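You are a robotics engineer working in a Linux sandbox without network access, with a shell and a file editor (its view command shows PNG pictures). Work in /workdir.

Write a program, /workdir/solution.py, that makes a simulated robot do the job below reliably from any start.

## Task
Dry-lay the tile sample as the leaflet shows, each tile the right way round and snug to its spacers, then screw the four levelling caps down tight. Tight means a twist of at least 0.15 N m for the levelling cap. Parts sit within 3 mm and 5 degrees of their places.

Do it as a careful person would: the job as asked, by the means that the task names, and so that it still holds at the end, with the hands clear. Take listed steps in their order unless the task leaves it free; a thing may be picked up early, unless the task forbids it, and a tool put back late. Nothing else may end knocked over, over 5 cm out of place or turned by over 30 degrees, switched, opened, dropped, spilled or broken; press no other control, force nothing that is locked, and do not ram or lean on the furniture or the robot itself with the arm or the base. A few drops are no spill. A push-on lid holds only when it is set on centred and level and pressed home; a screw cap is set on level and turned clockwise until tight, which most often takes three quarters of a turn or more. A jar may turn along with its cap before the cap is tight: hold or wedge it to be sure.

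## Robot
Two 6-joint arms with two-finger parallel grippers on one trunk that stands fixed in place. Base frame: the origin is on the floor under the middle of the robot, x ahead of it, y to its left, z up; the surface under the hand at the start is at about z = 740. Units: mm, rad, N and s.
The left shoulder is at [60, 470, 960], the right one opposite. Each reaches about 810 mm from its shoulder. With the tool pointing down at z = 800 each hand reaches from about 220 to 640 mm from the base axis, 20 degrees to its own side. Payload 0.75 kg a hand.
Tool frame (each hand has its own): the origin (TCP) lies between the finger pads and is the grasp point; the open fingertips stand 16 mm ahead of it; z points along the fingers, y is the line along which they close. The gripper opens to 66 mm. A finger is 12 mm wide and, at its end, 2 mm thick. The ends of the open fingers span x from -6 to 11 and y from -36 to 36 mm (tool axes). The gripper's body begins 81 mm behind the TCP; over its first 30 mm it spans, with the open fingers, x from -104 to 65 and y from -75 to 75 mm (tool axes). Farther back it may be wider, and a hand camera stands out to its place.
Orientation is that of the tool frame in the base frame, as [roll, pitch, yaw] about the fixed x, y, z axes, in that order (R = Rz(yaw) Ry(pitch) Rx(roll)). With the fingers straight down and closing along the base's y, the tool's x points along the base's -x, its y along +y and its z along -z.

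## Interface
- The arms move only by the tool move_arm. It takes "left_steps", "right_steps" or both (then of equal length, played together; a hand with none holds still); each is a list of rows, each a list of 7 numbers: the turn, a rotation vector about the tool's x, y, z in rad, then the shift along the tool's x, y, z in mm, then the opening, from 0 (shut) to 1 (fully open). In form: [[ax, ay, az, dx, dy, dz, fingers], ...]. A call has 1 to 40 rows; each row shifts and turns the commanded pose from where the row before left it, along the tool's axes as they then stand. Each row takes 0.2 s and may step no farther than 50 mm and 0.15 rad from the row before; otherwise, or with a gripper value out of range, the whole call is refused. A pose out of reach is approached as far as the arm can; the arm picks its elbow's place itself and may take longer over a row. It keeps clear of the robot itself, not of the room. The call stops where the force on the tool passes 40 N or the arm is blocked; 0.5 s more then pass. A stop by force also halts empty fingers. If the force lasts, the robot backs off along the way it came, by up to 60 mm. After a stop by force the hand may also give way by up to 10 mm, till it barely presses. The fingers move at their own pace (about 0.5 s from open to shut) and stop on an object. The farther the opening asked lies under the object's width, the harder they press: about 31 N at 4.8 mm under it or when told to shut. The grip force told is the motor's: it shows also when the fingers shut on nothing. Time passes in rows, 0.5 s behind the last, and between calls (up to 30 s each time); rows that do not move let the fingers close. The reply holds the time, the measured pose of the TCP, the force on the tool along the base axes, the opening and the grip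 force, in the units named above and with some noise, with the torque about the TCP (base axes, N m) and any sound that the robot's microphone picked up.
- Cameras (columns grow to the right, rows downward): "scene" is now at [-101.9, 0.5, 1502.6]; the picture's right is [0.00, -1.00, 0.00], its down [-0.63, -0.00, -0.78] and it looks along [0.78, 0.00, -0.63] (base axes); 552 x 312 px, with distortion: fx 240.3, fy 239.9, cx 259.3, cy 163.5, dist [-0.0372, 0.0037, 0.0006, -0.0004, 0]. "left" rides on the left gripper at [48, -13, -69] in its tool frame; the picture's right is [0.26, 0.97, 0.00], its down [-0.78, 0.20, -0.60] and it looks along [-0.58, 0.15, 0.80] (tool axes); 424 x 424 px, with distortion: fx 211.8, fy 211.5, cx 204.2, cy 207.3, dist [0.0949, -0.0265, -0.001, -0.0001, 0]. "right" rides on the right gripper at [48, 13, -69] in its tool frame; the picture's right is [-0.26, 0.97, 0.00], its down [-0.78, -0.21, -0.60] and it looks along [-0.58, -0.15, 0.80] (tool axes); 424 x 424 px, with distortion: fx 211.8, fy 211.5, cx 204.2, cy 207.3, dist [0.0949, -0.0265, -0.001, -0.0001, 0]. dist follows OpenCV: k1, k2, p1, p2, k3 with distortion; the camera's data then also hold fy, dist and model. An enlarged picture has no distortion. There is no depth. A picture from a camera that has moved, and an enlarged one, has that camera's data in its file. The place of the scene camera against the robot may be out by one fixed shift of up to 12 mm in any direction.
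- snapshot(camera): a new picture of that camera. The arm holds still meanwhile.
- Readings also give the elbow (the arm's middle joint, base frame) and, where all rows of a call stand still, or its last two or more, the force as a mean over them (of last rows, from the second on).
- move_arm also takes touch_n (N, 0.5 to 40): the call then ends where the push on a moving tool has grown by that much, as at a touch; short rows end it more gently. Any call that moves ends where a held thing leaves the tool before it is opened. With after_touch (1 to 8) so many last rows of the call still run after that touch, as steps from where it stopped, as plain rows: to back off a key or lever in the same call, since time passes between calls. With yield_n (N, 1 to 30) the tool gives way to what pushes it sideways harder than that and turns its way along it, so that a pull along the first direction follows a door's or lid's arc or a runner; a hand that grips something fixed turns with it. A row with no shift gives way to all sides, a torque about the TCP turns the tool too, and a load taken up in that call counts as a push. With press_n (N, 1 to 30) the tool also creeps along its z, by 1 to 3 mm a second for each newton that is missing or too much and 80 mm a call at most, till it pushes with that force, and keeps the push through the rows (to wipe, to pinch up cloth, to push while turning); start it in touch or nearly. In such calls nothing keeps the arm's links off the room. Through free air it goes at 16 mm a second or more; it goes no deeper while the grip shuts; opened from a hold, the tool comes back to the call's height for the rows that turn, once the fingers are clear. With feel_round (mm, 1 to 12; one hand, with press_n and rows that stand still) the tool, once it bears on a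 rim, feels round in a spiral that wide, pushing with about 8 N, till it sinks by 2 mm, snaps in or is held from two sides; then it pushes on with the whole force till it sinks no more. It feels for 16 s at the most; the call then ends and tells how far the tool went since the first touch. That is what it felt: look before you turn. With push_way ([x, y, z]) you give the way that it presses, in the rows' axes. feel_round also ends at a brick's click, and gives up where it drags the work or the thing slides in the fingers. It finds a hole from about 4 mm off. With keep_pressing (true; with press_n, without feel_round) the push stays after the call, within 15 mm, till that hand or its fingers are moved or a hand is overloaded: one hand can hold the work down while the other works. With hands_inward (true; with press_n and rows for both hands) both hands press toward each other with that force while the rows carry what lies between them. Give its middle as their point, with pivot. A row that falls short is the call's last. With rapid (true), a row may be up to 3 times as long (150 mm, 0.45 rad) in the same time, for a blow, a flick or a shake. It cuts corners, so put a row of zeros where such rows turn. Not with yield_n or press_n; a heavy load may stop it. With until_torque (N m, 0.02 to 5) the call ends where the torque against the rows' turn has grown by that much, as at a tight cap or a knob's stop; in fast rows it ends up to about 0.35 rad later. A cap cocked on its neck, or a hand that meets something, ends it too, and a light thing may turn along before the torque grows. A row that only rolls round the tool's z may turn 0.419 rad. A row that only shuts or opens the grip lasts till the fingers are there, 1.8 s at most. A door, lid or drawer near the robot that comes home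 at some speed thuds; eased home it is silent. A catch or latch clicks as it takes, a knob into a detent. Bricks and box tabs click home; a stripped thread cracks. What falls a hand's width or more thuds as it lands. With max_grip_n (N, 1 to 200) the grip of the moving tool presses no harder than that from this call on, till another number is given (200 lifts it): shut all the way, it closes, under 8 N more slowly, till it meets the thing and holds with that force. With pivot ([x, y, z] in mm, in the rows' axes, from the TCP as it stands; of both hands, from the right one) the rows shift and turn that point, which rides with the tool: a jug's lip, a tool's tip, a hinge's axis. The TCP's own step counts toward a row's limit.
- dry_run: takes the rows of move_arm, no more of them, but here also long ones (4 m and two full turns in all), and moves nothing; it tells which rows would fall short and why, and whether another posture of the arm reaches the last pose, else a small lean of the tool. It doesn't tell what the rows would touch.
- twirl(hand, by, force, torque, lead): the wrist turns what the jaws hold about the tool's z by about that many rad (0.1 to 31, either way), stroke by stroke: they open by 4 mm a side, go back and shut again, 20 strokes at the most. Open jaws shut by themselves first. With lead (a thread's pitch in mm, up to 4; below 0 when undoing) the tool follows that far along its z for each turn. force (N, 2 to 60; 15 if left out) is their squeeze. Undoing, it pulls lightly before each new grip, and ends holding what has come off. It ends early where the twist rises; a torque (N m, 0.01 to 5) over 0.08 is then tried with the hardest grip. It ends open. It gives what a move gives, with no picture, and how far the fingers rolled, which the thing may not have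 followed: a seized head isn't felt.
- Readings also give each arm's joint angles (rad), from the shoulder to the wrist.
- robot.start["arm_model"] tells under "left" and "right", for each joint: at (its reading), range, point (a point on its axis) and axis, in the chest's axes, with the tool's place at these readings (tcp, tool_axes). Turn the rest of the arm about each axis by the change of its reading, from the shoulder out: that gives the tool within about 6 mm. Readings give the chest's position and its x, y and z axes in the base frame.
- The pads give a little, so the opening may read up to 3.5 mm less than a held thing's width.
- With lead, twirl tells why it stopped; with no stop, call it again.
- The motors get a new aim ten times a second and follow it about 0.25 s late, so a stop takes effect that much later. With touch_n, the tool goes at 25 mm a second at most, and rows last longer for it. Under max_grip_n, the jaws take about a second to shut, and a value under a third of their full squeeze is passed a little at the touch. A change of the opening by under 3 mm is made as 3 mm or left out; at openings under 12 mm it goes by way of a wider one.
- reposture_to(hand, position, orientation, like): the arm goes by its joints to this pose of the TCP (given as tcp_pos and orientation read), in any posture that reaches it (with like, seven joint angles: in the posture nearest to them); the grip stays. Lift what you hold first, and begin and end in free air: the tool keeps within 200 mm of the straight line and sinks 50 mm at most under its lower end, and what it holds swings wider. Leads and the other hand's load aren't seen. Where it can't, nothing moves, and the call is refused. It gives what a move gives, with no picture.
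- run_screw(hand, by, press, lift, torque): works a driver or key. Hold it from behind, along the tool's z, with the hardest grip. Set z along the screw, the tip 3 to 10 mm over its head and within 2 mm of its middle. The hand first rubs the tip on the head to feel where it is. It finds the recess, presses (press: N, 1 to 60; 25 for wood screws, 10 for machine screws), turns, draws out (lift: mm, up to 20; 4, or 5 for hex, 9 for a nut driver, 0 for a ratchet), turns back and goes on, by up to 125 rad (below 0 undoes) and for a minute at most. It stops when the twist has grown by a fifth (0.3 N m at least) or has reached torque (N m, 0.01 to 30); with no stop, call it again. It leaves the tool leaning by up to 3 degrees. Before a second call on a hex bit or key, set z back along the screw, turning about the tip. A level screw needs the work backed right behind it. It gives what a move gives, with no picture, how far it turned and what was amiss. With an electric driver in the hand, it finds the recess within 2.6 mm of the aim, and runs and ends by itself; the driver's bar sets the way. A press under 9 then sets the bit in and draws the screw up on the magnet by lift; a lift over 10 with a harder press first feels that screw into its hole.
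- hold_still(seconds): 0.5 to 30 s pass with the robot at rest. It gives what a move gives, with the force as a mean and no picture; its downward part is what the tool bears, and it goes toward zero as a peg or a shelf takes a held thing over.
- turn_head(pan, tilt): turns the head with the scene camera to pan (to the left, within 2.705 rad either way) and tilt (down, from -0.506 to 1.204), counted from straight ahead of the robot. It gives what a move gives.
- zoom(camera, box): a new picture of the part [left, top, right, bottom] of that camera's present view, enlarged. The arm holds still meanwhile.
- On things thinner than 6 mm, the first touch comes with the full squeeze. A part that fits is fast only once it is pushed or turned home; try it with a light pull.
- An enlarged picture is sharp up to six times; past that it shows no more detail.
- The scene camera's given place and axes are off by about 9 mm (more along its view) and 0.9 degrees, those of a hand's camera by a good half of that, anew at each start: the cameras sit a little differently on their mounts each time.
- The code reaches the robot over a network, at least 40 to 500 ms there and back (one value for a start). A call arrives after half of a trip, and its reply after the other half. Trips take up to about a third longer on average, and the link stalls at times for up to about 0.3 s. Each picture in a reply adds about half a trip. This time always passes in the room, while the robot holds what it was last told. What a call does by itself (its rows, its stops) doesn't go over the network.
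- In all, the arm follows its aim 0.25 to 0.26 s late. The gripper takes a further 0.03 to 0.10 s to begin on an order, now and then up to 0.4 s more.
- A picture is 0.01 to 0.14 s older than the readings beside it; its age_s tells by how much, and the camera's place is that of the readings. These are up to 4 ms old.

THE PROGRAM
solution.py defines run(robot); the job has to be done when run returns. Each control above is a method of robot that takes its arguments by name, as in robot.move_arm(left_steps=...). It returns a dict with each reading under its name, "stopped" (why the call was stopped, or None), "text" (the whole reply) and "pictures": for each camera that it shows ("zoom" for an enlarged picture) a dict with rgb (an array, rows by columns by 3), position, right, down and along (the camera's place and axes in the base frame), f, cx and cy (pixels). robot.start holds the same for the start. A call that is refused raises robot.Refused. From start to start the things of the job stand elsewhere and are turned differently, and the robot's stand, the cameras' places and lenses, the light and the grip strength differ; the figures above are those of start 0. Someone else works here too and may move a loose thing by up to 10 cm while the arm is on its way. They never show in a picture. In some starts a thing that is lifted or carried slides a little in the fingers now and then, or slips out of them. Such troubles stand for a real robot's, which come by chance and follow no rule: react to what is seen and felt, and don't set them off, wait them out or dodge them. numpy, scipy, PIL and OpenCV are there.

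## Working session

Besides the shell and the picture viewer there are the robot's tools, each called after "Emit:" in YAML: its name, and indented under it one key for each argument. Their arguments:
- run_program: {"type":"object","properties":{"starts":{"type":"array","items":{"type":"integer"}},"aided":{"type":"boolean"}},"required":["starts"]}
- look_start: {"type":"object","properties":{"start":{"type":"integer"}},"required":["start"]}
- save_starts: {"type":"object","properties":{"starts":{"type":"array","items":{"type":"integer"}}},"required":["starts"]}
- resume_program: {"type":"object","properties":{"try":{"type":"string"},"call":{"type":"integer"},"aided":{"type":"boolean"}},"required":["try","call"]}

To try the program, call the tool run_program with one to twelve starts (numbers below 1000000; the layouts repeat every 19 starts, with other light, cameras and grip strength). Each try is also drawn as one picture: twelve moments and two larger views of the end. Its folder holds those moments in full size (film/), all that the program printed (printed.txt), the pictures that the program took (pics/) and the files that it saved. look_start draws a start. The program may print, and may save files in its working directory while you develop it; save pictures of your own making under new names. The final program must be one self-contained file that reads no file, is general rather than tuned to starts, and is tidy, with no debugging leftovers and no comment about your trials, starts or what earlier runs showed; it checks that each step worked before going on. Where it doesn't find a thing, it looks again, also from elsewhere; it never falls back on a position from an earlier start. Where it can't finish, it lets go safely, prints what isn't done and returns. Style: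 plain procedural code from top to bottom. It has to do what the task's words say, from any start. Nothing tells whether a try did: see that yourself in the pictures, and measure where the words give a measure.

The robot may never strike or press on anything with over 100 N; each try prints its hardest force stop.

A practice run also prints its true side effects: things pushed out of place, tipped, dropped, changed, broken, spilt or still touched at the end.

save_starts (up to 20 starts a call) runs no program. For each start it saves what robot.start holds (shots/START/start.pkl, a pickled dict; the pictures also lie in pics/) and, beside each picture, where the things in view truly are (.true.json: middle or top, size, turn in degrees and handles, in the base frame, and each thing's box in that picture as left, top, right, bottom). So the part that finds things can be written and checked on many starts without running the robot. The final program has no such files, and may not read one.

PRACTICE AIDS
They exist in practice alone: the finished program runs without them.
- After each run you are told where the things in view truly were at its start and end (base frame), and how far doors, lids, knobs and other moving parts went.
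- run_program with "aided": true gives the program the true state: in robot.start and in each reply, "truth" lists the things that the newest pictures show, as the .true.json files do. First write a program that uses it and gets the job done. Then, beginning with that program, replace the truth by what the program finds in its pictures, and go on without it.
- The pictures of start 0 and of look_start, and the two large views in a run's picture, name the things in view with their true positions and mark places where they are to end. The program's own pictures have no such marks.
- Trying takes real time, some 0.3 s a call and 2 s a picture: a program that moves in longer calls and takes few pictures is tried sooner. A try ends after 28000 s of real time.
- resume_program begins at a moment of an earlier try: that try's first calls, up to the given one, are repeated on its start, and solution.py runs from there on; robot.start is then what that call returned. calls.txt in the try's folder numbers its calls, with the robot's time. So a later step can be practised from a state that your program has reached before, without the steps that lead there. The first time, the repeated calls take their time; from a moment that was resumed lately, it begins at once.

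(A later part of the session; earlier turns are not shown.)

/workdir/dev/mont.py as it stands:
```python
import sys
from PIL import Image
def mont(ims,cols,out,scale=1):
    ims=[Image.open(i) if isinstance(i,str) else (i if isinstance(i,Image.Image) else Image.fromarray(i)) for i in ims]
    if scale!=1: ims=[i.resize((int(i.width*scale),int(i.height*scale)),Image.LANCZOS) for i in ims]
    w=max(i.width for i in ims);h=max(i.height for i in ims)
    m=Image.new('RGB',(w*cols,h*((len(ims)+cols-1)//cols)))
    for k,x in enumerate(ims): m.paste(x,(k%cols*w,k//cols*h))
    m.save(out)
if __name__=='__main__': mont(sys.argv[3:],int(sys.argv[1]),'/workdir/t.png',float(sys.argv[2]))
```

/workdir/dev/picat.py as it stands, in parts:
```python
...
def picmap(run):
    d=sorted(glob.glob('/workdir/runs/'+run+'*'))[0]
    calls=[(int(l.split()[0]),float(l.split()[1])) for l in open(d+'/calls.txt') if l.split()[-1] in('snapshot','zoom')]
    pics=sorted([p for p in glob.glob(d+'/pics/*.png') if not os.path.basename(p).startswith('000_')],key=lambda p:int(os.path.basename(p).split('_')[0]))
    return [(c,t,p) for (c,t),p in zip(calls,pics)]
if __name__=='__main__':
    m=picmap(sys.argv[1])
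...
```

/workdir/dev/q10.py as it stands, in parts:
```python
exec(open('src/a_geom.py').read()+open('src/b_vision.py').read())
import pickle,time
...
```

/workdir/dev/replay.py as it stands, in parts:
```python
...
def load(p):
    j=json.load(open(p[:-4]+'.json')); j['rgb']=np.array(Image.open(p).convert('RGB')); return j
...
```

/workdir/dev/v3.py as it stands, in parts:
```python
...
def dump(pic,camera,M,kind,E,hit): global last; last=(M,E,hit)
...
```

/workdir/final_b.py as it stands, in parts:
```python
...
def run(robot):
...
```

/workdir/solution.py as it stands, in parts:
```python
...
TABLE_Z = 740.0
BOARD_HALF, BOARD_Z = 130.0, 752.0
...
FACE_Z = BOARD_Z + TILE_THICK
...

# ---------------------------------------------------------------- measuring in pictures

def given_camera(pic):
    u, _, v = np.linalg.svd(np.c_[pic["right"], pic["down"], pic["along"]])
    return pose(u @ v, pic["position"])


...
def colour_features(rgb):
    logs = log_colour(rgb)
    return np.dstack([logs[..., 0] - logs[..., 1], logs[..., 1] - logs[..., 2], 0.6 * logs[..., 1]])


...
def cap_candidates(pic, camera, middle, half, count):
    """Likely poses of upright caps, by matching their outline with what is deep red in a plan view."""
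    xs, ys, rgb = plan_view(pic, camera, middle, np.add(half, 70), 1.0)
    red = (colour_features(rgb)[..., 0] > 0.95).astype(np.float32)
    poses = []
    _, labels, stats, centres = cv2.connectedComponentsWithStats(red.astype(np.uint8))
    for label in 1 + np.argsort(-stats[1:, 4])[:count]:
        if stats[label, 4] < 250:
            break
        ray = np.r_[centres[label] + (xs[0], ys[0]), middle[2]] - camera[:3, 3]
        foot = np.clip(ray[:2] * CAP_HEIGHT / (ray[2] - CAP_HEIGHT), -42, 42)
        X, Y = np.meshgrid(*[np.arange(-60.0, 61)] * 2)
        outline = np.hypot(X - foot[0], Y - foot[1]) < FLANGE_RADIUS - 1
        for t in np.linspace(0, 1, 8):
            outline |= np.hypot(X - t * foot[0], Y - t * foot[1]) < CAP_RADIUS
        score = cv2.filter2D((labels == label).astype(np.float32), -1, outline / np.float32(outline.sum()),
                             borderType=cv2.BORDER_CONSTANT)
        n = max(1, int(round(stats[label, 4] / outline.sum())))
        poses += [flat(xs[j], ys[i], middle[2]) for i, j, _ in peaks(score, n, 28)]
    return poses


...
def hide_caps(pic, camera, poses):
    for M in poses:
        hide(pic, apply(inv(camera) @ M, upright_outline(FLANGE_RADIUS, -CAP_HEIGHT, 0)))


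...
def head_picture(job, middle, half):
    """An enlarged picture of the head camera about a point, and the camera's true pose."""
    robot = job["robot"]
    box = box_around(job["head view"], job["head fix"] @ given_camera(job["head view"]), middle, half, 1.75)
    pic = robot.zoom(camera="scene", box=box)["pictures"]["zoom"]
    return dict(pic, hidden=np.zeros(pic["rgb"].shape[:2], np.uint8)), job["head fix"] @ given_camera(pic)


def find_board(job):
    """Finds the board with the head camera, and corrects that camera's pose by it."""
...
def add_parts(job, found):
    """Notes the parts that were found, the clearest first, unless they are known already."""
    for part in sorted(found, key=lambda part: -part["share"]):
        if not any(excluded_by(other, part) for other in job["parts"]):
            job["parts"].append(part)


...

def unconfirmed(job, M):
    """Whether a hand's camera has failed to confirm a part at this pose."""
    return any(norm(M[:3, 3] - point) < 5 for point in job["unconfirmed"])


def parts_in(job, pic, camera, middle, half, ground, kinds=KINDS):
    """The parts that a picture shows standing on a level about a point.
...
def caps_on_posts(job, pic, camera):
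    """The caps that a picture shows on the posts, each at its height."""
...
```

View /workdir/t.png

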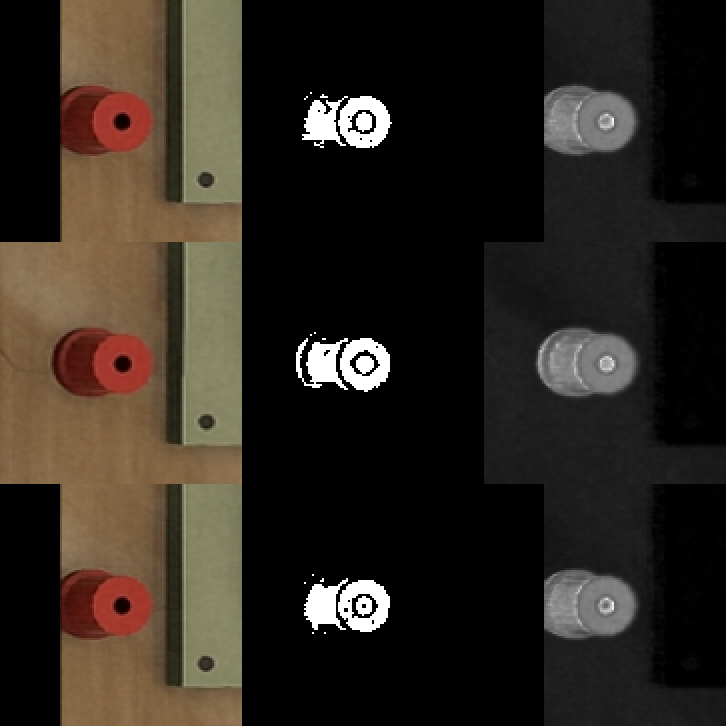

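```bash
cd /workdir && cat > dev/redstat.py <<'E'
import json,sys,glob,os
from PIL import Image
exec(open('/workdir/solution.py').read())
np.set_printoptions(precision=2,suppress=True,linewidth=200)
def num(s): return int(os.path.basename(s).split('_')[0])
seen={}
for d in sorted(glob.glob('/workdir/runs/0[3-5]*_start*')):
    st=int(d.split('start')[1])
    z=sorted(glob.glob(d+'/pics/*_zoom.png'),key=num)
    if len(z)<8 or num(z[0])>8 or st in seen: continue
    a=np.array(Image.open(z[1]).convert('RGB')); f=colour_features(a)[...,0]
    h,w=f.shape; dot=np.median(f[h//2-5:h//2+5,w//2-6:w//2+6])
    caps=[];tab=[]
    for p in z[3:5]:
        a=np.array(Image.open(p).convert('RGB')); f=colour_features(a)[...,0]
        m=cv2.erode((f>max(0.8,dot+0.17)).astype(np.uint8),np.ones((7,7)))>0
        caps.append(f[m]); tab.append(np.median(f))
    caps=np.concatenate(caps)
    if len(caps)>20: seen[st]=(dot,np.percentile(caps,10),np.median(caps),np.mean(tab))
A=np.array([(k,*v) for k,v in seen.items()]); A=A[np.argsort(A[:,3])]
print(len(A)); print(A[:8]); print(A[-6:])
print('dot',np.percentile(A[:,1],[0,5,50,95,100]),'cap',np.percentile(A[:,3],[0,5,50,95,100]),'ratio',np.percentile(A[:,1]/A[:,3],[0,5,50,95,100]),'table',np.percentile(A[:,4],[0,50,100]))
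E
python3 dev/redstat.py; ls shots | wc -l
```

```text
82
[[ 13.     0.71   0.99   1.07   0.12]
 [202.     0.72   0.99   1.08   0.13]
 [ 17.     0.7    1.     1.08   0.12]
 [ 34.     0.71   0.99   1.08   0.14]
 [ 21.     0.69   0.98   1.08   0.12]
 [204.     0.72   1.01   1.09   0.15]
 [ 19.     0.73   1.01   1.1    0.14]
 [ 39.     0.73   1.01   1.1    0.14]]
[[ 11.     0.78   1.08   1.17   0.2 ]
 [114.     0.81   1.1    1.17   0.24]
 [  4.     0.83   1.11   1.17   0.24]
 [118.     0.8    1.08   1.18   0.21]
 [215.     0.8    1.1    1.19   0.22]
 [ 16.     0.84   1.12   1.21   0.26]]
dot [0.69 0.72 0.76 0.8  0.84] cap [1.07 1.08 1.13 1.17 1.21] ratio [0.64 0.65 0.67 0.69 0.7 ] table [0.12 0.18 0.26]
19
```

```bash
cd /workdir && cat > dev/capeval.py <<'E'
import json,sys,glob,os,pickle
from PIL import Image
from multiprocessing import Pool
src=open('/workdir/solution.py').read()
old='''    red = (colour_features(rgb)[..., 0] > 0.95).astype(np.float32)
'''
assert old in src
exec(src.replace(old,'''    red = MASK(colour_features(rgb)[..., 0]).astype(np.float32)
'''))
cv2.setNumThreads(1)
def num(s): return int(os.path.basename(s).split('_')[0])
def lp(p,gain=1.0):
    d=json.load(open(p[:-4]+'.json')); a=np.array(Image.open(p).convert('RGB')).astype(np.float32)
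    a[...,0]*=gain**.5; a[...,1:]/=gain**.5; d['rgb']=a.clip(0,255).astype(np.uint8); d['hidden']=np.zeros(a.shape[:2],np.uint8); return d
class Fake:
    def __init__(s,ps): s.ps=list(ps)
    def hold_still(s,**k): pass
    def turn_head(s,**k): pass
    def snapshot(s,**k): return {"pictures":{"scene":lp(s.ps.pop(0))}}
    def zoom(s,**k): return {"pictures":{"zoom":lp(s.ps.pop(0))}}
def closed(t,k): return lambda r: cv2.morphologyEx((r>t).astype(np.uint8),cv2.MORPH_CLOSE,np.ones((k,k),np.uint8))
def hyst(lo,hi):
    def f(r):
        r=cv2.GaussianBlur(r,(0,0),1.0)
        n,l=cv2.connectedComponents((r>lo).astype(np.uint8))
        c=np.bincount(l[r>hi],minlength=n); c[0]=0
        return (c>40)[l]
    return f
MASKS={'old':lambda r:r>0.95,'c.88':closed(.88,5),'c.85':closed(.85,5),'t.80':lambda r:r>0.8,'h.75/.9':hyst(.75,.9),'t.6':lambda r:r>0.6}
def one(d):
    global MASK
    z=sorted(glob.glob(d+'/pics/*_zoom.png'),key=num); sc=sorted(glob.glob(d+'/pics/*_scene.png'),key=num)[1]
    job={"robot":Fake([sc]+z[:2]),"arms":{},"parts":[],"unconfirmed":[]}
    MASK=MASKS['old']; find_board(job); c=job['board'][:3,3]
    H=[p for p in z[2:] if json.load(open(p[:-4]+'.json'))['position'][2]>1400]
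    trip=[(a,b,e) for a,b,e in zip(H,H[1:],H[2:]) if num(e)-num(a)==2 and not any(num(q)==num(a)-1 for q in H)]
    pick=[trip[0],trip[len(trip)//2],trip[-3]]+([t for t in trip if num(t[0]) in(874,905,937)] if '214' in d else [])
    out=[]
    for t in pick:
        res={}
        for gain in (0.86,1.0,1.16):
            pics=[lp(p,gain) for p in t]
            for name in MASKS:
                MASK=MASKS[name]; cams=[job['head fix']@given_camera(p) for p in pics]
                job['parts']=caps_on_posts(job,pics[0],cams[0]) if name=='old' else list(posts)
                if name=='old': posts=list(job['parts']); hide_caps(pics[0],cams[0],[p['pose'] for p in posts])
                v=(pics[0],cams[0],c,(140,140))
                add_parts(job,parts_in(job,*v,BOARD_Z,['cap'])+parts_in(job,*v,FACE_Z,['cap']))
                for p,cam,y in zip(pics[1:],cams[1:],(-280,280)):
                    add_parts(job,parts_in(job,p,cam,c+(20,y,-10),(290,300),TABLE_Z,['cap']))
                res[gain,name]=[(p['pose'][:2,3].round(),p['askew'],round(p['share'],2)) for p in job['parts']]
        out.append((d[-3:],num(t[0]),res))
    return out
if __name__=='__main__':
    R=sum(Pool(2).map(one,sorted(glob.glob('/workdir/runs/05[34]_start*'))),[])
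    pickle.dump(R,open('/tmp/capeval.pkl','wb'))
    print(len(R),'surveys')
    for name in MASKS:
        print(name,[ (g,'missed',sum(max(0,4-sum(not a for _,a,_ in r[g,name])) for _,_,r in R),'false',sum(sum(a for _,a,_ in r[g,name])+max(0,sum(not a for _,a,_ in r[g,name])-4) for _,_,r in R)) for g in (0.86,1.0,1.16)])
E
time python3 dev/capeval.py
```

```text
75 surveys
old [(0.86, 'missed', 21, 'false', 0), (1.0, 'missed', 4, 'false', 0), (1.16, 'missed', 0, 'false', 0)]
c.88 [(0.86, 'missed', 2, 'false', 0), (1.0, 'missed', 0, 'false', 0), (1.16, 'missed', 0, 'false', 0)]
c.85 [(0.86, 'missed', 0, 'false', 0), (1.0, 'missed', 0, 'false', 0), (1.16, 'missed', 0, 'false', 0)]
t.80 [(0.86, 'missed', 0, 'false', 0), (1.0, 'missed', 0, 'false', 0), (1.16, 'missed', 0, 'false', 0)]
h.75/.9 [(0.86, 'missed', 0, 'false', 0), (1.0, 'missed', 0, 'false', 0), (1.16, 'missed', 0, 'false', 0)]
t.6 [(0.86, 'missed', 0, 'false', 0), (1.0, 'missed', 0, 'false', 0), (1.16, 'missed', 0, 'false', 0)]
real	8m2.270s
user	13m6.619s
sys	0m32.266s
```

```bash
cd /workdir && python3 - <<'P'
f='src/b_vision.py'; s=open(f).read()
a='''    red = (colour_features(rgb)[..., 0] > 0.95).astype(np.float32)
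    poses = []
    _, labels, stats, centres = cv2.connectedComponentsWithStats(red.astype(np.uint8))
'''
b='''    red = (colour_features(rgb)[..., 0] > 0.85).astype(np.uint8)
    red = cv2.morphologyEx(red, cv2.MORPH_CLOSE, np.ones((5, 5), np.uint8))
    poses = []
    _, labels, stats, centres = cv2.connectedComponentsWithStats(red)
'''
assert s.count(a)==1; open(f,'w').write(s.replace(a,b))
P
./final.sh && diff final_b.py solution.py; sed -i 's/^for names in .*/for names in (["874","875","876"],["905","906","907"],["937","938","939"]):/; /^c=job/,$d' dev/o214.py; python3 dev/o214.py; cp solution.py final_c.py
```

```text
unused top: []
1858 lines; longest [120, 120, 120, 120, 120] over 120: 0
407c407,408
<     red = (colour_features(rgb)[..., 0] > 0.95).astype(np.float32)
---
>     red = (colour_features(rgb)[..., 0] > 0.85).astype(np.uint8)
>     red = cv2.morphologyEx(red, cv2.MORPH_CLOSE, np.ones((5, 5), np.uint8))
409c410
<     _, labels, stats, centres = cv2.connectedComponentsWithStats(red.astype(np.uint8))
---
>     _, labels, stats, centres = cv2.connectedComponentsWithStats(red)
[550.72 -68.5  768.  ]
cap [581.15 -37.89 796.33] 0 False 1.86 0
cap [520.13 -38.13 796.32] 1 False 1.81 0
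cap [581.33 -98.98 796.45] 3 False 1.86 0
cap [378.64  19.37 768.  ] None False 0.88 0
[] 0
cap [581.15 -37.92 796.32] 0 False 1.87 0
cap [520.12 -38.11 796.33] 1 False 1.81 0
cap [581.32 -98.99 796.45] 3 False 1.85 0
cap [378.62  19.36 768.  ] None False 0.89 0
[] 0
cap [581.15 -37.87 796.32] 0 False 1.85 0
cap [520.13 -38.12 796.32] 1 False 1.8 0
cap [581.32 -98.99 796.45] 3 False 1.85 0
cap [378.63  19.38 768.  ] None False 0.89 0
[] 0
```

Emit:
run_program:
  starts: [214,224,225,226,227,228,229,230,231,232,233,234]

```text
start 214: the program ran to its end; ended at 1663 s after 933 calls; force stops 0; side effects: none; picture: runs/055_start214/film.png
truly, at the start (base frame, mm): edge tile middle [435.0, 119.0, 748.0], turned -44.0 degrees; corner tile middle [512.0, 308.0, 748.0], turned -91.0 degrees; edge tile middle [404.0, -504.0, 748.0], turned 77.0 degrees; corner tile middle [389.0, -330.0, 748.0], turned 34.0 degrees; edge tile middle [426.0, 215.0, 748.0], turned -172.0 degrees; corner tile middle [555.0, 162.0, 748.0], turned -5.0 degrees; edge tile middle [537.0, -331.0, 748.0], turned 60.0 degrees; corner tile middle [509.0, -452.0, 748.0], turned -154.0 degrees; levelling cap middle [607.0, 334.0, 754.0], turned -64.0 degrees; levelling cap middle [558.0, 84.0, 754.0], turned -37.0 degrees; levelling cap middle [663.0, -248.0, 754.0], turned 63.0 degrees; levelling cap middle [729.0, -368.0, 754.0], turned -161.0 degrees
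truly, at the end (base frame, mm): edge tile middle [479.0, -80.0, 760.0], turned 90.0 degrees; corner tile middle [601.0, -20.0, 760.0], turned 0.0 degrees; edge tile middle [540.0, -141.0, 760.0], turned -179.0 degrees; corner tile middle [479.0, -141.0, 760.0], turned -180.0 degrees; edge tile middle [540.0, -19.0, 760.0], turned 0.0 degrees; corner tile middle [479.0, -20.0, 760.0], turned 91.0 degrees; edge tile middle [601.0, -81.0, 760.0], turned -90.0 degrees; corner tile middle [601.0, -141.0, 760.0], turned -90.0 degrees; levelling cap middle [509.0, -111.0, 782.0], turned -91.0 degrees; levelling cap middle [509.0, -50.0, 782.0], turned -20.0 degrees; levelling cap middle [570.0, -50.0, 782.0], turned 111.0 degrees; levelling cap middle [570.0, -111.0, 782.0], turned -127.0 degrees
Trying anew: the edge is no longer where it was seen.
All eight tiles are laid and all four caps are tight.

start 224: the program ran to its end; ended at 1692 s after 1020 calls; force stops 0; side effects: none; picture: runs/055_start224/film.png
truly, at the start (base frame, mm): edge tile middle [360.0, 216.0, 748.0], turned -95.0 degrees; corner tile middle [357.0, 329.0, 748.0], turned -123.0 degrees; edge tile middle [337.0, -394.0, 748.0], turned 138.0 degrees; corner tile middle [330.0, -284.0, 748.0], turned 66.0 degrees; edge tile middle [545.0, 356.0, 748.0], turned -15.0 degrees; corner tile middle [480.0, 166.0, 748.0], turned 134.0 degrees; edge tile middle [449.0, -201.0, 748.0], turned 166.0 degrees; corner tile middle [450.0, -364.0, 748.0], turned 59.0 degrees; levelling cap middle [592.0, 272.0, 754.0], turned 140.0 degrees; levelling cap middle [621.0, 192.0, 754.0], turned -96.0 degrees; levelling cap middle [614.0, -215.0, 754.0], turned 145.0 degrees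; levelling cap middle [597.0, -326.0, 754.0], turned -65.0 degrees
truly, at the end (base frame, mm): edge tile middle [429.0, -30.0, 760.0], turned 90.0 degrees; corner tile middle [551.0, 32.0, 760.0], turned 0.0 degrees; edge tile middle [490.0, -91.0, 760.0], turned -180.0 degrees; corner tile middle [551.0, -91.0, 760.0], turned -90.0 degrees; edge tile middle [490.0, 31.0, 760.0], turned 0.0 degrees; corner tile middle [429.0, 30.0, 760.0], turned 91.0 degrees; edge tile middle [551.0, -31.0, 760.0], turned -90.0 degrees; corner tile middle [429.0, -91.0, 760.0], turned 179.0 degrees; levelling cap middle [520.0, 0.0, 782.0], turned 67.0 degrees; levelling cap middle [460.0, 0.0, 782.0], turned -147.0 degrees; levelling cap middle [459.0, -61.0, 782.0], turned 178.0 degrees; levelling cap middle [520.0, -61.0, 782.0], turned -3.0 degrees
All eight tiles are laid and all four caps are tight.

start 225: the program ran to its end; ended at 1720 s after 997 calls; force stops 0; side effects: none; picture: runs/055_start225/film.png
truly, at the start (base frame, mm): edge tile middle [423.0, 183.0, 748.0], turned 177.0 degrees; corner tile middle [402.0, 297.0, 748.0], turned 115.0 degrees; edge tile middle [467.0, -404.0, 748.0], turned -36.0 degrees; corner tile middle [384.0, -235.0, 748.0], turned -45.0 degrees; edge tile middle [423.0, 395.0, 748.0], turned -114.0 degrees; corner tile middle [576.0, 258.0, 748.0], turned -166.0 degrees; edge tile middle [577.0, -232.0, 748.0], turned 79.0 degrees; corner tile middle [484.0, -265.0, 748.0], turned -120.0 degrees; levelling cap middle [622.0, 384.0, 754.0], turned -52.0 degrees; levelling cap middle [622.0, 184.0, 754.0], turned 71.0 degrees; levelling cap middle [677.0, -129.0, 754.0], turned 171.0 degrees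; levelling cap middle [672.0, -226.0, 754.0], turned -109.0 degrees
truly, at the end (base frame, mm): edge tile middle [601.0, 20.0, 760.0], turned -90.0 degrees; corner tile middle [601.0, 80.0, 760.0], turned -1.0 degrees; edge tile middle [479.0, 20.0, 760.0], turned 90.0 degrees; corner tile middle [479.0, -41.0, 760.0], turned 180.0 degrees; edge tile middle [540.0, 80.0, 760.0], turned 0.0 degrees; corner tile middle [479.0, 80.0, 760.0], turned 91.0 degrees; edge tile middle [541.0, -41.0, 760.0], turned -179.0 degrees; corner tile middle [601.0, -41.0, 760.0], turned -89.0 degrees; levelling cap middle [510.0, 50.0, 782.0], turned -90.0 degrees; levelling cap middle [571.0, 50.0, 782.0], turned 63.0 degrees; levelling cap middle [510.0, -11.0, 782.0], turned -162.0 degrees; levelling cap middle [570.0, -11.0, 782.0], turned -65.0 degrees
All eight tiles are laid and all four caps are tight.

start 226: the program ran to its end; ended at 1810 s after 998 calls; force stops 0; side effects: none; picture: runs/055_start226/film.png
truly, at the start (base frame, mm): edge tile middle [414.0, 321.0, 748.0], turned 156.0 degrees; corner tile middle [382.0, 418.0, 748.0], turned -68.0 degrees; edge tile middle [477.0, -410.0, 748.0], turned 79.0 degrees; corner tile middle [392.0, -175.0, 748.0], turned 113.0 degrees; edge tile middle [559.0, 373.0, 748.0], turned -47.0 degrees; corner tile middle [563.0, 264.0, 748.0], turned -101.0 degrees; edge tile middle [576.0, -184.0, 748.0], turned -77.0 degrees; corner tile middle [554.0, -315.0, 748.0], turned -79.0 degrees; levelling cap middle [675.0, 368.0, 754.0], turned 174.0 degrees; levelling cap middle [656.0, 194.0, 754.0], turned 26.0 degrees; levelling cap middle [637.0, -273.0, 754.0], turned -169.0 degrees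; levelling cap middle [725.0, -349.0, 754.0], turned 72.0 degrees
truly, at the end (base frame, mm): edge tile middle [540.0, 82.0, 760.0], turned 0.0 degrees; corner tile middle [479.0, 81.0, 760.0], turned 90.0 degrees; edge tile middle [479.0, 20.0, 760.0], turned 90.0 degrees; corner tile middle [601.0, -41.0, 760.0], turned -89.0 degrees; edge tile middle [601.0, 20.0, 760.0], turned -90.0 degrees; corner tile middle [601.0, 81.0, 760.0], turned 0.0 degrees; edge tile middle [541.0, -41.0, 760.0], turned -179.0 degrees; corner tile middle [479.0, -41.0, 760.0], turned -180.0 degrees; levelling cap middle [510.0, 50.0, 782.0], turned 103.0 degrees; levelling cap middle [570.0, 50.0, 782.0], turned -4.0 degrees; levelling cap middle [570.0, -10.0, 782.0], turned 176.0 degrees; levelling cap middle [510.0, -10.0, 782.0], turned 115.0 degrees
Trying anew: the corner is no longer where it was seen.
All eight tiles are laid and all four caps are tight.

start 227: the program ran to its end; ended at 1722 s after 1095 calls; force stops 0; side effects: none; picture: runs/055_start227/film.png
truly, at the start (base frame, mm): edge tile middle [405.0, 190.0, 748.0], turned 75.0 degrees; corner tile middle [448.0, 431.0, 748.0], turned 145.0 degrees; edge tile middle [473.0, -348.0, 748.0], turned 92.0 degrees; corner tile middle [435.0, -143.0, 748.0], turned 5.0 degrees; edge tile middle [523.0, 310.0, 748.0], turned -86.0 degrees; corner tile middle [510.0, 194.0, 748.0], turned -56.0 degrees; edge tile middle [554.0, -143.0, 748.0], turned -86.0 degrees; corner tile middle [564.0, -315.0, 748.0], turned 142.0 degrees; levelling cap middle [614.0, 319.0, 754.0], turned -76.0 degrees; levelling cap middle [647.0, 227.0, 754.0], turned -40.0 degrees; levelling cap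 middle [673.0, -259.0, 754.0], turned -41.0 degrees; levelling cap middle [755.0, -293.0, 754.0], turned 97.0 degrees
truly, at the end (base frame, mm): edge tile middle [540.0, 81.0, 760.0], turned -1.0 degrees; corner tile middle [479.0, 81.0, 760.0], turned 90.0 degrees; edge tile middle [479.0, 20.0, 760.0], turned 90.0 degrees; corner tile middle [601.0, -41.0, 760.0], turned -89.0 degrees; edge tile middle [601.0, 20.0, 760.0], turned -91.0 degrees; corner tile middle [601.0, 80.0, 760.0], turned -1.0 degrees; edge tile middle [540.0, -41.0, 760.0], turned -179.0 degrees; corner tile middle [479.0, -41.0, 760.0], turned -180.0 degrees; levelling cap middle [570.0, 50.0, 782.0], turned -72.0 degrees; levelling cap middle [510.0, 50.0, 782.0], turned -63.0 degrees; levelling cap middle [570.0, -10.0, 782.0], turned 9.0 degrees; levelling cap middle [510.0, -10.0, 782.0], turned 124.0 degrees
Trying anew: the cap has turned too far in the fingers.
All eight tiles are laid and all four caps are tight.

start 228: the program ran to its end; ended at 1563 s after 939 calls; force stops 0; side effects: none; picture: runs/055_start228/film.png
truly, at the start (base frame, mm): edge tile middle [435.0, 218.0, 748.0], turned 168.0 degrees; corner tile middle [401.0, 310.0, 748.0], turned 108.0 degrees; edge tile middle [408.0, -304.0, 748.0], turned 94.0 degrees; corner tile middle [421.0, -198.0, 748.0], turned 124.0 degrees; edge tile middle [672.0, 394.0, 748.0], turned -53.0 degrees; corner tile middle [533.0, 261.0, 748.0], turned -163.0 degrees; edge tile middle [546.0, -146.0, 748.0], turned 166.0 degrees; corner tile middle [488.0, -306.0, 748.0], turned 93.0 degrees; levelling cap middle [700.0, 286.0, 754.0], turned -130.0 degrees; levelling cap middle [625.0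, 209.0, 754.0], turned 114.0 degrees; levelling cap middle [558.0, -285.0, 754.0], turned 114.0 degrees; levelling cap middle [657.0, -233.0, 754.0], turned -34.0 degrees
truly, at the end (base frame, mm): edge tile middle [601.0, 20.0, 760.0], turned -90.0 degrees; corner tile middle [601.0, 82.0, 760.0], turned 0.0 degrees; edge tile middle [479.0, 20.0, 760.0], turned 90.0 degrees; corner tile middle [479.0, -41.0, 760.0], turned 180.0 degrees; edge tile middle [540.0, 81.0, 760.0], turned 0.0 degrees; corner tile middle [479.0, 80.0, 760.0], turned 90.0 degrees; edge tile middle [541.0, -41.0, 760.0], turned -178.0 degrees; corner tile middle [601.0, -41.0, 760.0], turned -89.0 degrees; levelling cap middle [510.0, -10.0, 782.0], turned -166.0 degrees; levelling cap middle [570.0, 50.0, 782.0], turned 98.0 degrees; levelling cap middle [510.0, 50.0, 782.0], turned 49.0 degrees; levelling cap middle [570.0, -10.0, 782.0], turned 12.0 degrees
All eight tiles are laid and all four caps are tight.

start 229: the program ran to its end; ended at 1784 s after 1043 calls; force stops 0; side effects: none; picture: runs/055_start229/film.png
truly, at the start (base frame, mm): edge tile middle [418.0, 113.0, 748.0], turned 77.0 degrees; corner tile middle [394.0, 248.0, 748.0], turned 30.0 degrees; edge tile middle [423.0, -423.0, 748.0], turned 10.0 degrees; corner tile middle [372.0, -300.0, 748.0], turned -89.0 degrees; edge tile middle [518.0, 334.0, 748.0], turned -134.0 degrees; corner tile middle [531.0, 179.0, 748.0], turned -162.0 degrees; edge tile middle [485.0, -297.0, 748.0], turned -148.0 degrees; corner tile middle [529.0, -396.0, 748.0], turned 127.0 degrees; levelling cap middle [756.0, 247.0, 754.0], turned 89.0 degrees; levelling cap middle [601.0, 71.0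, 754.0], turned 59.0 degrees; levelling cap middle [618.0, -231.0, 754.0], turned -63.0 degrees; levelling cap middle [641.0, -340.0, 754.0], turned -88.0 degrees
truly, at the end (base frame, mm): edge tile middle [479.0, -80.0, 760.0], turned 90.0 degrees; corner tile middle [601.0, -20.0, 760.0], turned 0.0 degrees; edge tile middle [540.0, -141.0, 760.0], turned -180.0 degrees; corner tile middle [479.0, -141.0, 760.0], turned -180.0 degrees; edge tile middle [540.0, -20.0, 760.0], turned 0.0 degrees; corner tile middle [478.0, -20.0, 760.0], turned 90.0 degrees; edge tile middle [601.0, -80.0, 760.0], turned -90.0 degrees; corner tile middle [601.0, -141.0, 760.0], turned -90.0 degrees; levelling cap middle [509.0, -111.0, 782.0], turned -62.0 degrees; levelling cap middle [509.0, -50.0, 782.0], turned 75.0 degrees; levelling cap middle [570.0, -111.0, 782.0], turned -98.0 degrees; levelling cap middle [570.0, -50.0, 782.0], turned -95.0 degrees
Trying anew: the fingers did not get down beside the corner.
Trying anew: the corner is no longer where it was seen.
All eight tiles are laid and all four caps are tight.

start 230: the program ran to its end; ended at 1931 s after 1045 calls; force stops 0; side effects: none; picture: runs/055_start230/film.png
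truly, at the start (base frame, mm): edge tile middle [441.0, 226.0, 748.0], turned -69.0 degrees; corner tile middle [430.0, 331.0, 748.0], turned 89.0 degrees; edge tile middle [391.0, -320.0, 748.0], turned -108.0 degrees; corner tile middle [422.0, -177.0, 748.0], turned -104.0 degrees; edge tile middle [539.0, 443.0, 748.0], turned 155.0 degrees; corner tile middle [557.0, 234.0, 748.0], turned -24.0 degrees; edge tile middle [567.0, -175.0, 748.0], turned -180.0 degrees; corner tile middle [525.0, -345.0, 748.0], turned -53.0 degrees; levelling cap middle [548.0, 351.0, 754.0], turned -60.0 degrees; levelling cap middle [647.0, 210.0, 754.0], turned 35.0 degrees; levelling cap middle [702.0, -240.0, 754.0], turned -179.0 degrees; levelling cap middle [663.0, -305.0, 754.0], turned -39.0 degrees
truly, at the end (base frame, mm): edge tile middle [540.0, 81.0, 760.0], turned 0.0 degrees; corner tile middle [479.0, 81.0, 760.0], turned 90.0 degrees; edge tile middle [478.0, 20.0, 760.0], turned 90.0 degrees; corner tile middle [601.0, -41.0, 760.0], turned -89.0 degrees; edge tile middle [601.0, 20.0, 760.0], turned -91.0 degrees; corner tile middle [601.0, 81.0, 760.0], turned 0.0 degrees; edge tile middle [540.0, -41.0, 760.0], turned -180.0 degrees; corner tile middle [479.0, -41.0, 760.0], turned -180.0 degrees; levelling cap middle [570.0, 50.0, 782.0], turned -133.0 degrees; levelling cap middle [510.0, 50.0, 782.0], turned 29.0 degrees; levelling cap middle [510.0, -10.0, 782.0], turned -161.0 degrees; levelling cap middle [570.0, -10.0, 782.0], turned 15.0 degrees
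All eight tiles are laid and all four caps are tight.

start 231: the program ran to its end; ended at 1726 s after 1013 calls; force stops 0; side effects: none; picture: runs/055_start231/film.png
truly, at the start (base frame, mm): edge tile middle [434.0, 231.0, 748.0], turned -165.0 degrees; corner tile middle [446.0, 325.0, 748.0], turned -62.0 degrees; edge tile middle [472.0, -257.0, 748.0], turned 176.0 degrees; corner tile middle [398.0, -139.0, 748.0], turned -132.0 degrees; edge tile middle [600.0, 364.0, 748.0], turned 153.0 degrees; corner tile middle [541.0, 241.0, 748.0], turned -35.0 degrees; edge tile middle [581.0, -196.0, 748.0], turned 142.0 degrees; corner tile middle [599.0, -388.0, 748.0], turned -107.0 degrees; levelling cap middle [711.0, 337.0, 754.0], turned 175.0 degrees; levelling cap middle [643.0, 198.0, 754.0], turned -157.0 degrees; levelling cap middle [690.0, -134.0, 754.0], turned -105.0 degrees; levelling cap middle [677.0, -255.0, 754.0], turned 145.0 degrees
truly, at the end (base frame, mm): edge tile middle [601.0, 20.0, 760.0], turned -91.0 degrees; corner tile middle [479.0, 80.0, 760.0], turned 90.0 degrees; edge tile middle [479.0, 20.0, 760.0], turned 90.0 degrees; corner tile middle [479.0, -41.0, 760.0], turned -180.0 degrees; edge tile middle [541.0, 81.0, 760.0], turned 0.0 degrees; corner tile middle [601.0, 81.0, 760.0], turned 0.0 degrees; edge tile middle [540.0, -41.0, 760.0], turned -180.0 degrees; corner tile middle [601.0, -42.0, 760.0], turned -89.0 degrees; levelling cap middle [510.0, 50.0, 782.0], turned 102.0 degrees; levelling cap middle [571.0, 50.0, 782.0], turned -158.0 degrees; levelling cap middle [510.0, -11.0, 782.0], turned -75.0 degrees; levelling cap middle [570.0, -11.0, 782.0], turned -164.0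 degrees
All eight tiles are laid and all four caps are tight.

start 232: the program ran to its end; ended at 1664 s after 1023 calls; force stops 1, the hardest at 40 N; side effects: none; picture: runs/055_start232/film.png
truly, at the start (base frame, mm): edge tile middle [371.0, 174.0, 748.0], turned 126.0 degrees; corner tile middle [416.0, 321.0, 748.0], turned -85.0 degrees; edge tile middle [491.0, -377.0, 748.0], turned -41.0 degrees; corner tile middle [376.0, -140.0, 748.0], turned -84.0 degrees; edge tile middle [506.0, 405.0, 748.0], turned 77.0 degrees; corner tile middle [540.0, 250.0, 748.0], turned 178.0 degrees; edge tile middle [469.0, -182.0, 748.0], turned 51.0 degrees; corner tile middle [590.0, -253.0, 748.0], turned -11.0 degrees; levelling cap middle [580.0, 371.0, 754.0], turned -169.0 degrees; levelling cap middle [689.0, 202.0, 754.0], turned 85.0 degrees; levelling cap middle [693.0, -229.0, 754.0], turned -96.0 degrees; levelling cap middle [682.0, -351.0, 754.0], turned 141.0 degrees
truly, at the end (base frame, mm): edge tile middle [601.0, 20.0, 760.0], turned -90.0 degrees; corner tile middle [479.0, -41.0, 760.0], turned 180.0 degrees; edge tile middle [479.0, 19.0, 760.0], turned 90.0 degrees; corner tile middle [602.0, 80.0, 760.0], turned -1.0 degrees; edge tile middle [541.0, 81.0, 760.0], turned -1.0 degrees; corner tile middle [479.0, 80.0, 760.0], turned 90.0 degrees; edge tile middle [540.0, -41.0, 760.0], turned -180.0 degrees; corner tile middle [601.0, -41.0, 760.0], turned -89.0 degrees; levelling cap middle [571.0, 50.0, 782.0], turned -153.0 degrees; levelling cap middle [510.0, 50.0, 782.0], turned 52.0 degrees; levelling cap middle [510.0, -11.0, 782.0], turned -65.0 degrees; levelling cap middle [570.0, -11.0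, 782.0], turned -157.0 degrees
Trying anew: the left arm was stopped: stopped in row 2 (left hand): the force on the tool passed its limit at 40 N (the readings are from after the stop); the commanded pose is now the measured one.
Trying anew: the left arm was stopped: stopped in row 15 (left hand): the held thing left the tool; the commanded pose is now the measured one.
All eight tiles are laid and all four caps are tight.

start 233: the program ran to its end; ended at 1776 s after 1030 calls; force stops 0; side effects: none; picture: runs/055_start233/film.png
truly, at the start (base frame, mm): edge tile middle [435.0, 119.0, 748.0], turned -44.0 degrees; corner tile middle [512.0, 308.0, 748.0], turned -91.0 degrees; edge tile middle [404.0, -504.0, 748.0], turned 77.0 degrees; corner tile middle [389.0, -330.0, 748.0], turned 34.0 degrees; edge tile middle [426.0, 215.0, 748.0], turned -172.0 degrees; corner tile middle [555.0, 162.0, 748.0], turned -5.0 degrees; edge tile middle [537.0, -331.0, 748.0], turned 60.0 degrees; corner tile middle [509.0, -452.0, 748.0], turned -154.0 degrees; levelling cap middle [607.0, 334.0, 754.0], turned -64.0 degrees; levelling cap middle [558.0, 84.0, 754.0], turned -37.0 degrees; levelling cap middle [663.0, -248.0, 754.0], turned 63.0 degrees; levelling cap middle [729.0, -368.0, 754.0], turned -161.0 degrees
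truly, at the end (base frame, mm): edge tile middle [601.0, -81.0, 760.0], turned -90.0 degrees; corner tile middle [601.0, -20.0, 760.0], turned 0.0 degrees; edge tile middle [540.0, -141.0, 760.0], turned -180.0 degrees; corner tile middle [479.0, -141.0, 760.0], turned -180.0 degrees; edge tile middle [479.0, -80.0, 760.0], turned 90.0 degrees; corner tile middle [479.0, -20.0, 760.0], turned 90.0 degrees; edge tile middle [540.0, -20.0, 760.0], turned 0.0 degrees; corner tile middle [601.0, -141.0, 760.0], turned -89.0 degrees; levelling cap middle [509.0, -111.0, 782.0], turned -105.0 degrees; levelling cap middle [509.0, -50.0, 782.0], turned -21.0 degrees; levelling cap middle [570.0, -50.0, 782.0], turned 112.0 degrees; levelling cap middle [570.0, -111.0, 782.0], turned -127.0 degrees
Trying anew: the tile does not lie as expected.
All eight tiles are laid and all four caps are tight.

start 234: the program ran to its end; ended at 1649 s after 983 calls; force stops 0; side effects: none; picture: runs/055_start234/film.png
truly, at the start (base frame, mm): edge tile middle [362.0, 140.0, 748.0], turned 0.0 degrees; corner tile middle [367.0, 355.0, 748.0], turned 149.0 degrees; edge tile middle [280.0, -300.0, 748.0], turned -126.0 degrees; corner tile middle [305.0, -212.0, 748.0], turned -97.0 degrees; edge tile middle [465.0, 259.0, 748.0], turned 119.0 degrees; corner tile middle [475.0, 170.0, 748.0], turned -170.0 degrees; edge tile middle [399.0, -244.0, 748.0], turned 118.0 degrees; corner tile middle [405.0, -386.0, 748.0], turned -8.0 degrees; levelling cap middle [572.0, 348.0, 754.0], turned -93.0 degrees; levelling cap middle [570.0, 272.0, 754.0], turned 170.0 degrees; levelling cap middle [520.0, -191.0, 754.0], turned -116.0 degrees; levelling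 cap middle [539.0, -252.0, 754.0], turned -96.0 degrees; leaflet middle [757.0, -24.0, 873.0], turned -82.0 degrees
truly, at the end (base frame, mm): edge tile middle [440.0, 30.0, 760.0], turned 0.0 degrees; corner tile middle [379.0, 30.0, 760.0], turned 90.0 degrees; edge tile middle [501.0, -30.0, 760.0], turned -90.0 degrees; corner tile middle [379.0, -91.0, 760.0], turned -180.0 degrees; edge tile middle [379.0, -30.0, 760.0], turned 90.0 degrees; corner tile middle [501.0, 30.0, 760.0], turned 0.0 degrees; edge tile middle [440.0, -91.0, 760.0], turned -180.0 degrees; corner tile middle [501.0, -91.0, 760.0], turned -90.0 degrees; levelling cap middle [409.0, -61.0, 782.0], turned 162.0 degrees; levelling cap middle [410.0, 0.0, 782.0], turned 95.0 degrees; levelling cap middle [470.0, 0.0, 782.0], turned -133.0 degrees; levelling cap middle [470.0, -61.0, 782.0], turned -111.0 degrees
Trying anew: the tile does not lie as expected.
All eight tiles are laid and all four caps are tight.
```

```bash
cd /workdir; python3 - <<'P'
for st in (232,229):
    L=[l.split() for l in open('runs/055_start%d/calls.txt'%st)]
    s=''.join({'move_arm':'m','zoom':'Z','snapshot':'s','reposture_to':'R','hold_still':'h','turn_head':'t'}[l[3]] for l in L)
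    import re
    print(st)
    for m in re.finditer(r'hZ+[^h]*',s):
        if len(m.group())<100: print(m.start()+1,L[m.start()][1],m.group())
P
grep -c . runs/055_start232/calls.txt; grep -v "move_arm$\|zoom$\|snapshot$\|hold_still$\|reposture_to$" runs/055_start232/calls.txt | head; cat dev/picat.py
```

```text
232
8 10.7 hZZZmsmsmsmsmsmsmsmsmmsmRmsmsmsmsmsmsmsmsmmsmR
54 130.8 hZZZmsmmmmmmsmmmmmmmsmmmsmsmsmsmsmsmsmsmsmsmmmmR
102 205.6 hZZZmsmmmsmsmsmsmsmsmmmmR
127 238.4 hZZZmsmmmmmmmmsmmmmmmmsmmmsmsmsmsmsmsmmmmR
169 299.2 hZZZmsmmmmmmmmsmmmmmmmmmsmmmmmmsmsmsmsmmmmR
212 370.0 hZZZmsmmmmmsmmmmmmmRmsmmmsmsmsmsmsmsmsmsmsmmmmmmmR
262 451.9 hZZZmsmmmmmmmmmmmmR
281 487.2 hZZZmsmmmmmmmsmmmmmmmmsmmmmsmsmsmsmsmmmmR
322 550.0 hZZZmsmmmmmmmsmmmmmmsmmmmmsmsmsmsmsmmmmR
362 613.0 hZZZmsmmmmmmmsmmmmmmsmmmsmsmsmmmmR
396 667.4 hZZZmsmmmmmmmmsmmmmmmmRmsmmmsmsmsmmmmR
1022 1663.4 hZ
229
8 11.1 hZZZmsmsmsmsmsmsmsmsmRmsmsmsmsmsmsmsmsmsmsmsmR
54 134.8 hZZZmsmmmmmmmmsmmmmmmsmmmsmsmsmsmsmsmmmmR
95 199.4 hZZZmsmmmmsmsmsmmmmR
115 230.2 hZZZmsmmmmmmmmmsmmmmmmmRmsmmmmmmsmsmsmsmsmsmsmsmsmmmmR
169 320.4 hZZZmsmmmsmsmmmmR
186 349.8 hZZZmsmmmmmmmmmmsmmmmsmmmsmsmsmsmsmmmmR
225 415.9 hZZZmsmmmmmmsmmmmmmmmmmmRmsmmmsmsmsmsmsmsmsmmmmR
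273 493.3 hZZZmsmmmmmmmmmmmR
291 525.9 hZZZmsmmmmmmmmmmsmmmmsmmmsmsmsmmmmR
326 584.3 hZZZmsmmmsmsmsmsmsmsmmmmR
351 619.0 hZZZmmsmmmmmmR
365 651.8 hZZZmsmmmmmmsmmmmmmmsmmmmsmsmsmsmmmmR
402 716.7 hZZZmsmmmmmmmmmsmmmmsmmmsmsmsmmmmR
436 775.4 hZZZmsmmmmmmmsmmmmmmsmmmsmsmsmmmmR
877 1505.8 hZZZmZmmmmmZmmmmmR
1042 1784.0 hZ
1023
3 7.8 s turn_head
import sys,glob,os,re
def picmap(run):
    d=sorted(glob.glob('/workdir/runs/'+run+'*'))[0]
    calls=[(int(l.split()[0]),float(l.split()[1])) for l in open(d+'/calls.txt') if l.split()[-1] in('snapshot','zoom')]
    pics=sorted([p for p in glob.glob(d+'/pics/*.png') if not os.path.basename(p).startswith('000_')],key=lambda p:int(os.path.basename(p).split('_')[0]))
    return [(c,t,p) for (c,t),p in zip(calls,pics)]
if __name__=='__main__':
    m=picmap(sys.argv[1])
    for a in sys.argv[2:]:
        if a.startswith('t'): print(min(m,key=lambda x:abs(x[1]-float(a[1:])))[2])
        else: print(min(m,key=lambda x:abs(x[0]-int(a)))[2])
```

```bash
cd /workdir && python3 - <<'P'
import sys; sys.path.insert(0,'dev')
from picat import picmap
import subprocess
m=picmap('055_start232'); a=[(c,t,p) for c,t,p in m if 262<=c<=288]
print([(c,t,p.split('/')[-1]) for c,t,p in a])
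m=picmap('055_start229'); b=[(c,t,p) for c,t,p in m if 273<=c<=297]
print([(c,t,p.split('/')[-1]) for c,t,p in b])
subprocess.run(['python3','dev/mont.py','4','0.6']+[p for _,_,p in a+b])
P
sed -n 265,281p runs/055_start232/calls.txt | tr '\n' ';'; echo; sed -n 276,291p runs/055_start229/calls.txt | tr '\n' ';'
```

```text
[(263, 452.0, '297_zoom.png'), (264, 452.8, '298_zoom.png'), (265, 454.4, '299_zoom.png'), (267, 462.5, '302_left.png'), (282, 487.3, '318_zoom.png'), (283, 488.2, '319_zoom.png'), (284, 489.8, '320_zoom.png'), (286, 499.7, '322_left.png')]
[(274, 493.5, '310_zoom.png'), (275, 494.5, '311_zoom.png'), (276, 496.3, '312_zoom.png'), (278, 504.5, '315_left.png'), (292, 526.1, '329_zoom.png'), (293, 527.1, '330_zoom.png'), (294, 529.0, '331_zoom.png'), (296, 537.3, '334_left.png')]
265 454.4 s zoom;266 462.4 s move_arm;267 462.5 s snapshot;268 464.4 s move_arm;269 465.6 s move_arm;270 467.4 s move_arm;271 469.0 s move_arm;272 470.4 s move_arm;273 474.6 s move_arm;274 475.6 s move_arm;275 477.1 s move_arm;276 478.9 s move_arm;277 479.9 s move_arm;278 481.1 s move_arm;279 485.3 s move_arm;280 486.2 s reposture_to;281 487.2 s hold_still;
276 496.3 s zoom;277 504.4 s move_arm;278 504.5 s snapshot;279 506.5 s move_arm;280 507.8 s move_arm;281 509.0 s move_arm;282 510.3 s move_arm;283 512.1 s move_arm;284 513.2 s move_arm;285 514.4 s move_arm;286 516.3 s move_arm;287 517.3 s move_arm;288 518.8 s move_arm;289 523.9 s move_arm;290 524.8 s reposture_to;291 525.9 s hold_still;
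```

View /workdir/t.png

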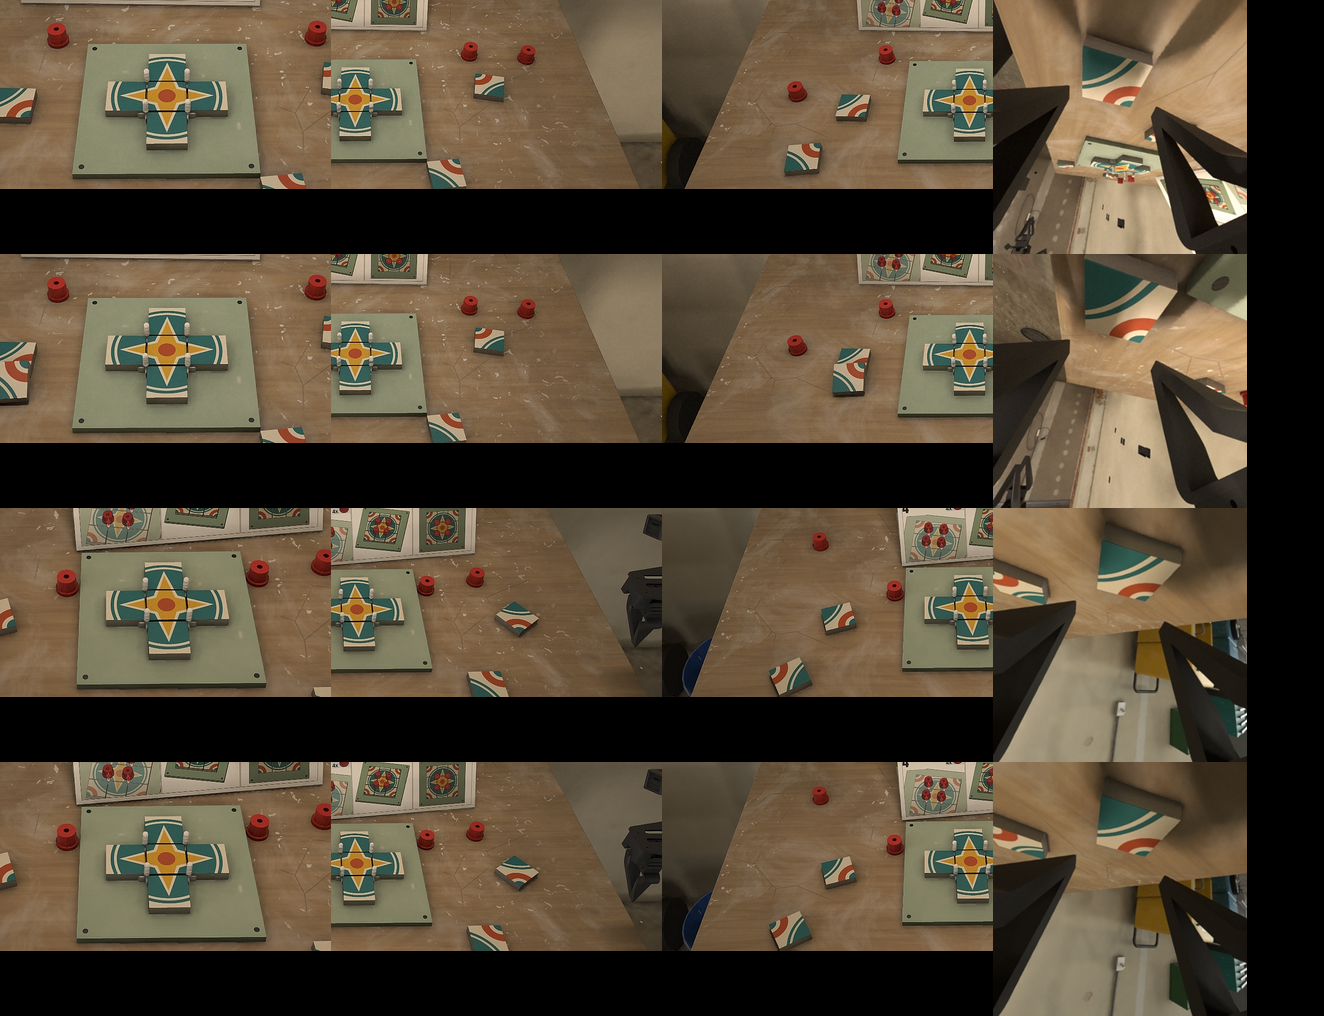

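```bash
cd /workdir && python3 - <<'P'
import sys; sys.path.insert(0,'dev')
from picat import picmap
import subprocess
m=picmap('055_start232'); a=[(c,t,p) for c,t,p in m if 236<=c<=263]
print([(c,t,p.split('/')[-1]) for c,t,p in a])
subprocess.run(['python3','dev/mont.py','3','0.9']+[p for _,_,p in a[-7:-1]])
P
sed -n 248,262p runs/055_start232/calls.txt | tr '\n' ';'
```

```text
[(237, 427.2, '270_left.png'), (239, 428.4, '272_left.png'), (241, 429.8, '274_left.png'), (243, 431.0, '276_left.png'), (245, 432.1, '278_left.png'), (247, 433.3, '280_left.png'), (249, 434.5, '282_left.png'), (251, 435.7, '284_left.png'), (253, 436.9, '286_left.png'), (263, 452.0, '297_zoom.png')]
248 434.4 s move_arm;249 434.5 s snapshot;250 435.6 s move_arm;251 435.7 s snapshot;252 436.8 s move_arm;253 436.9 s snapshot;254 438.2 s move_arm;255 439.2 s move_arm;256 440.6 s move_arm;257 442.4 s move_arm;258 443.3 s move_arm;259 444.5 s move_arm;260 450.0 s move_arm;261 450.8 s reposture_to;262 451.9 s hold_still;
```

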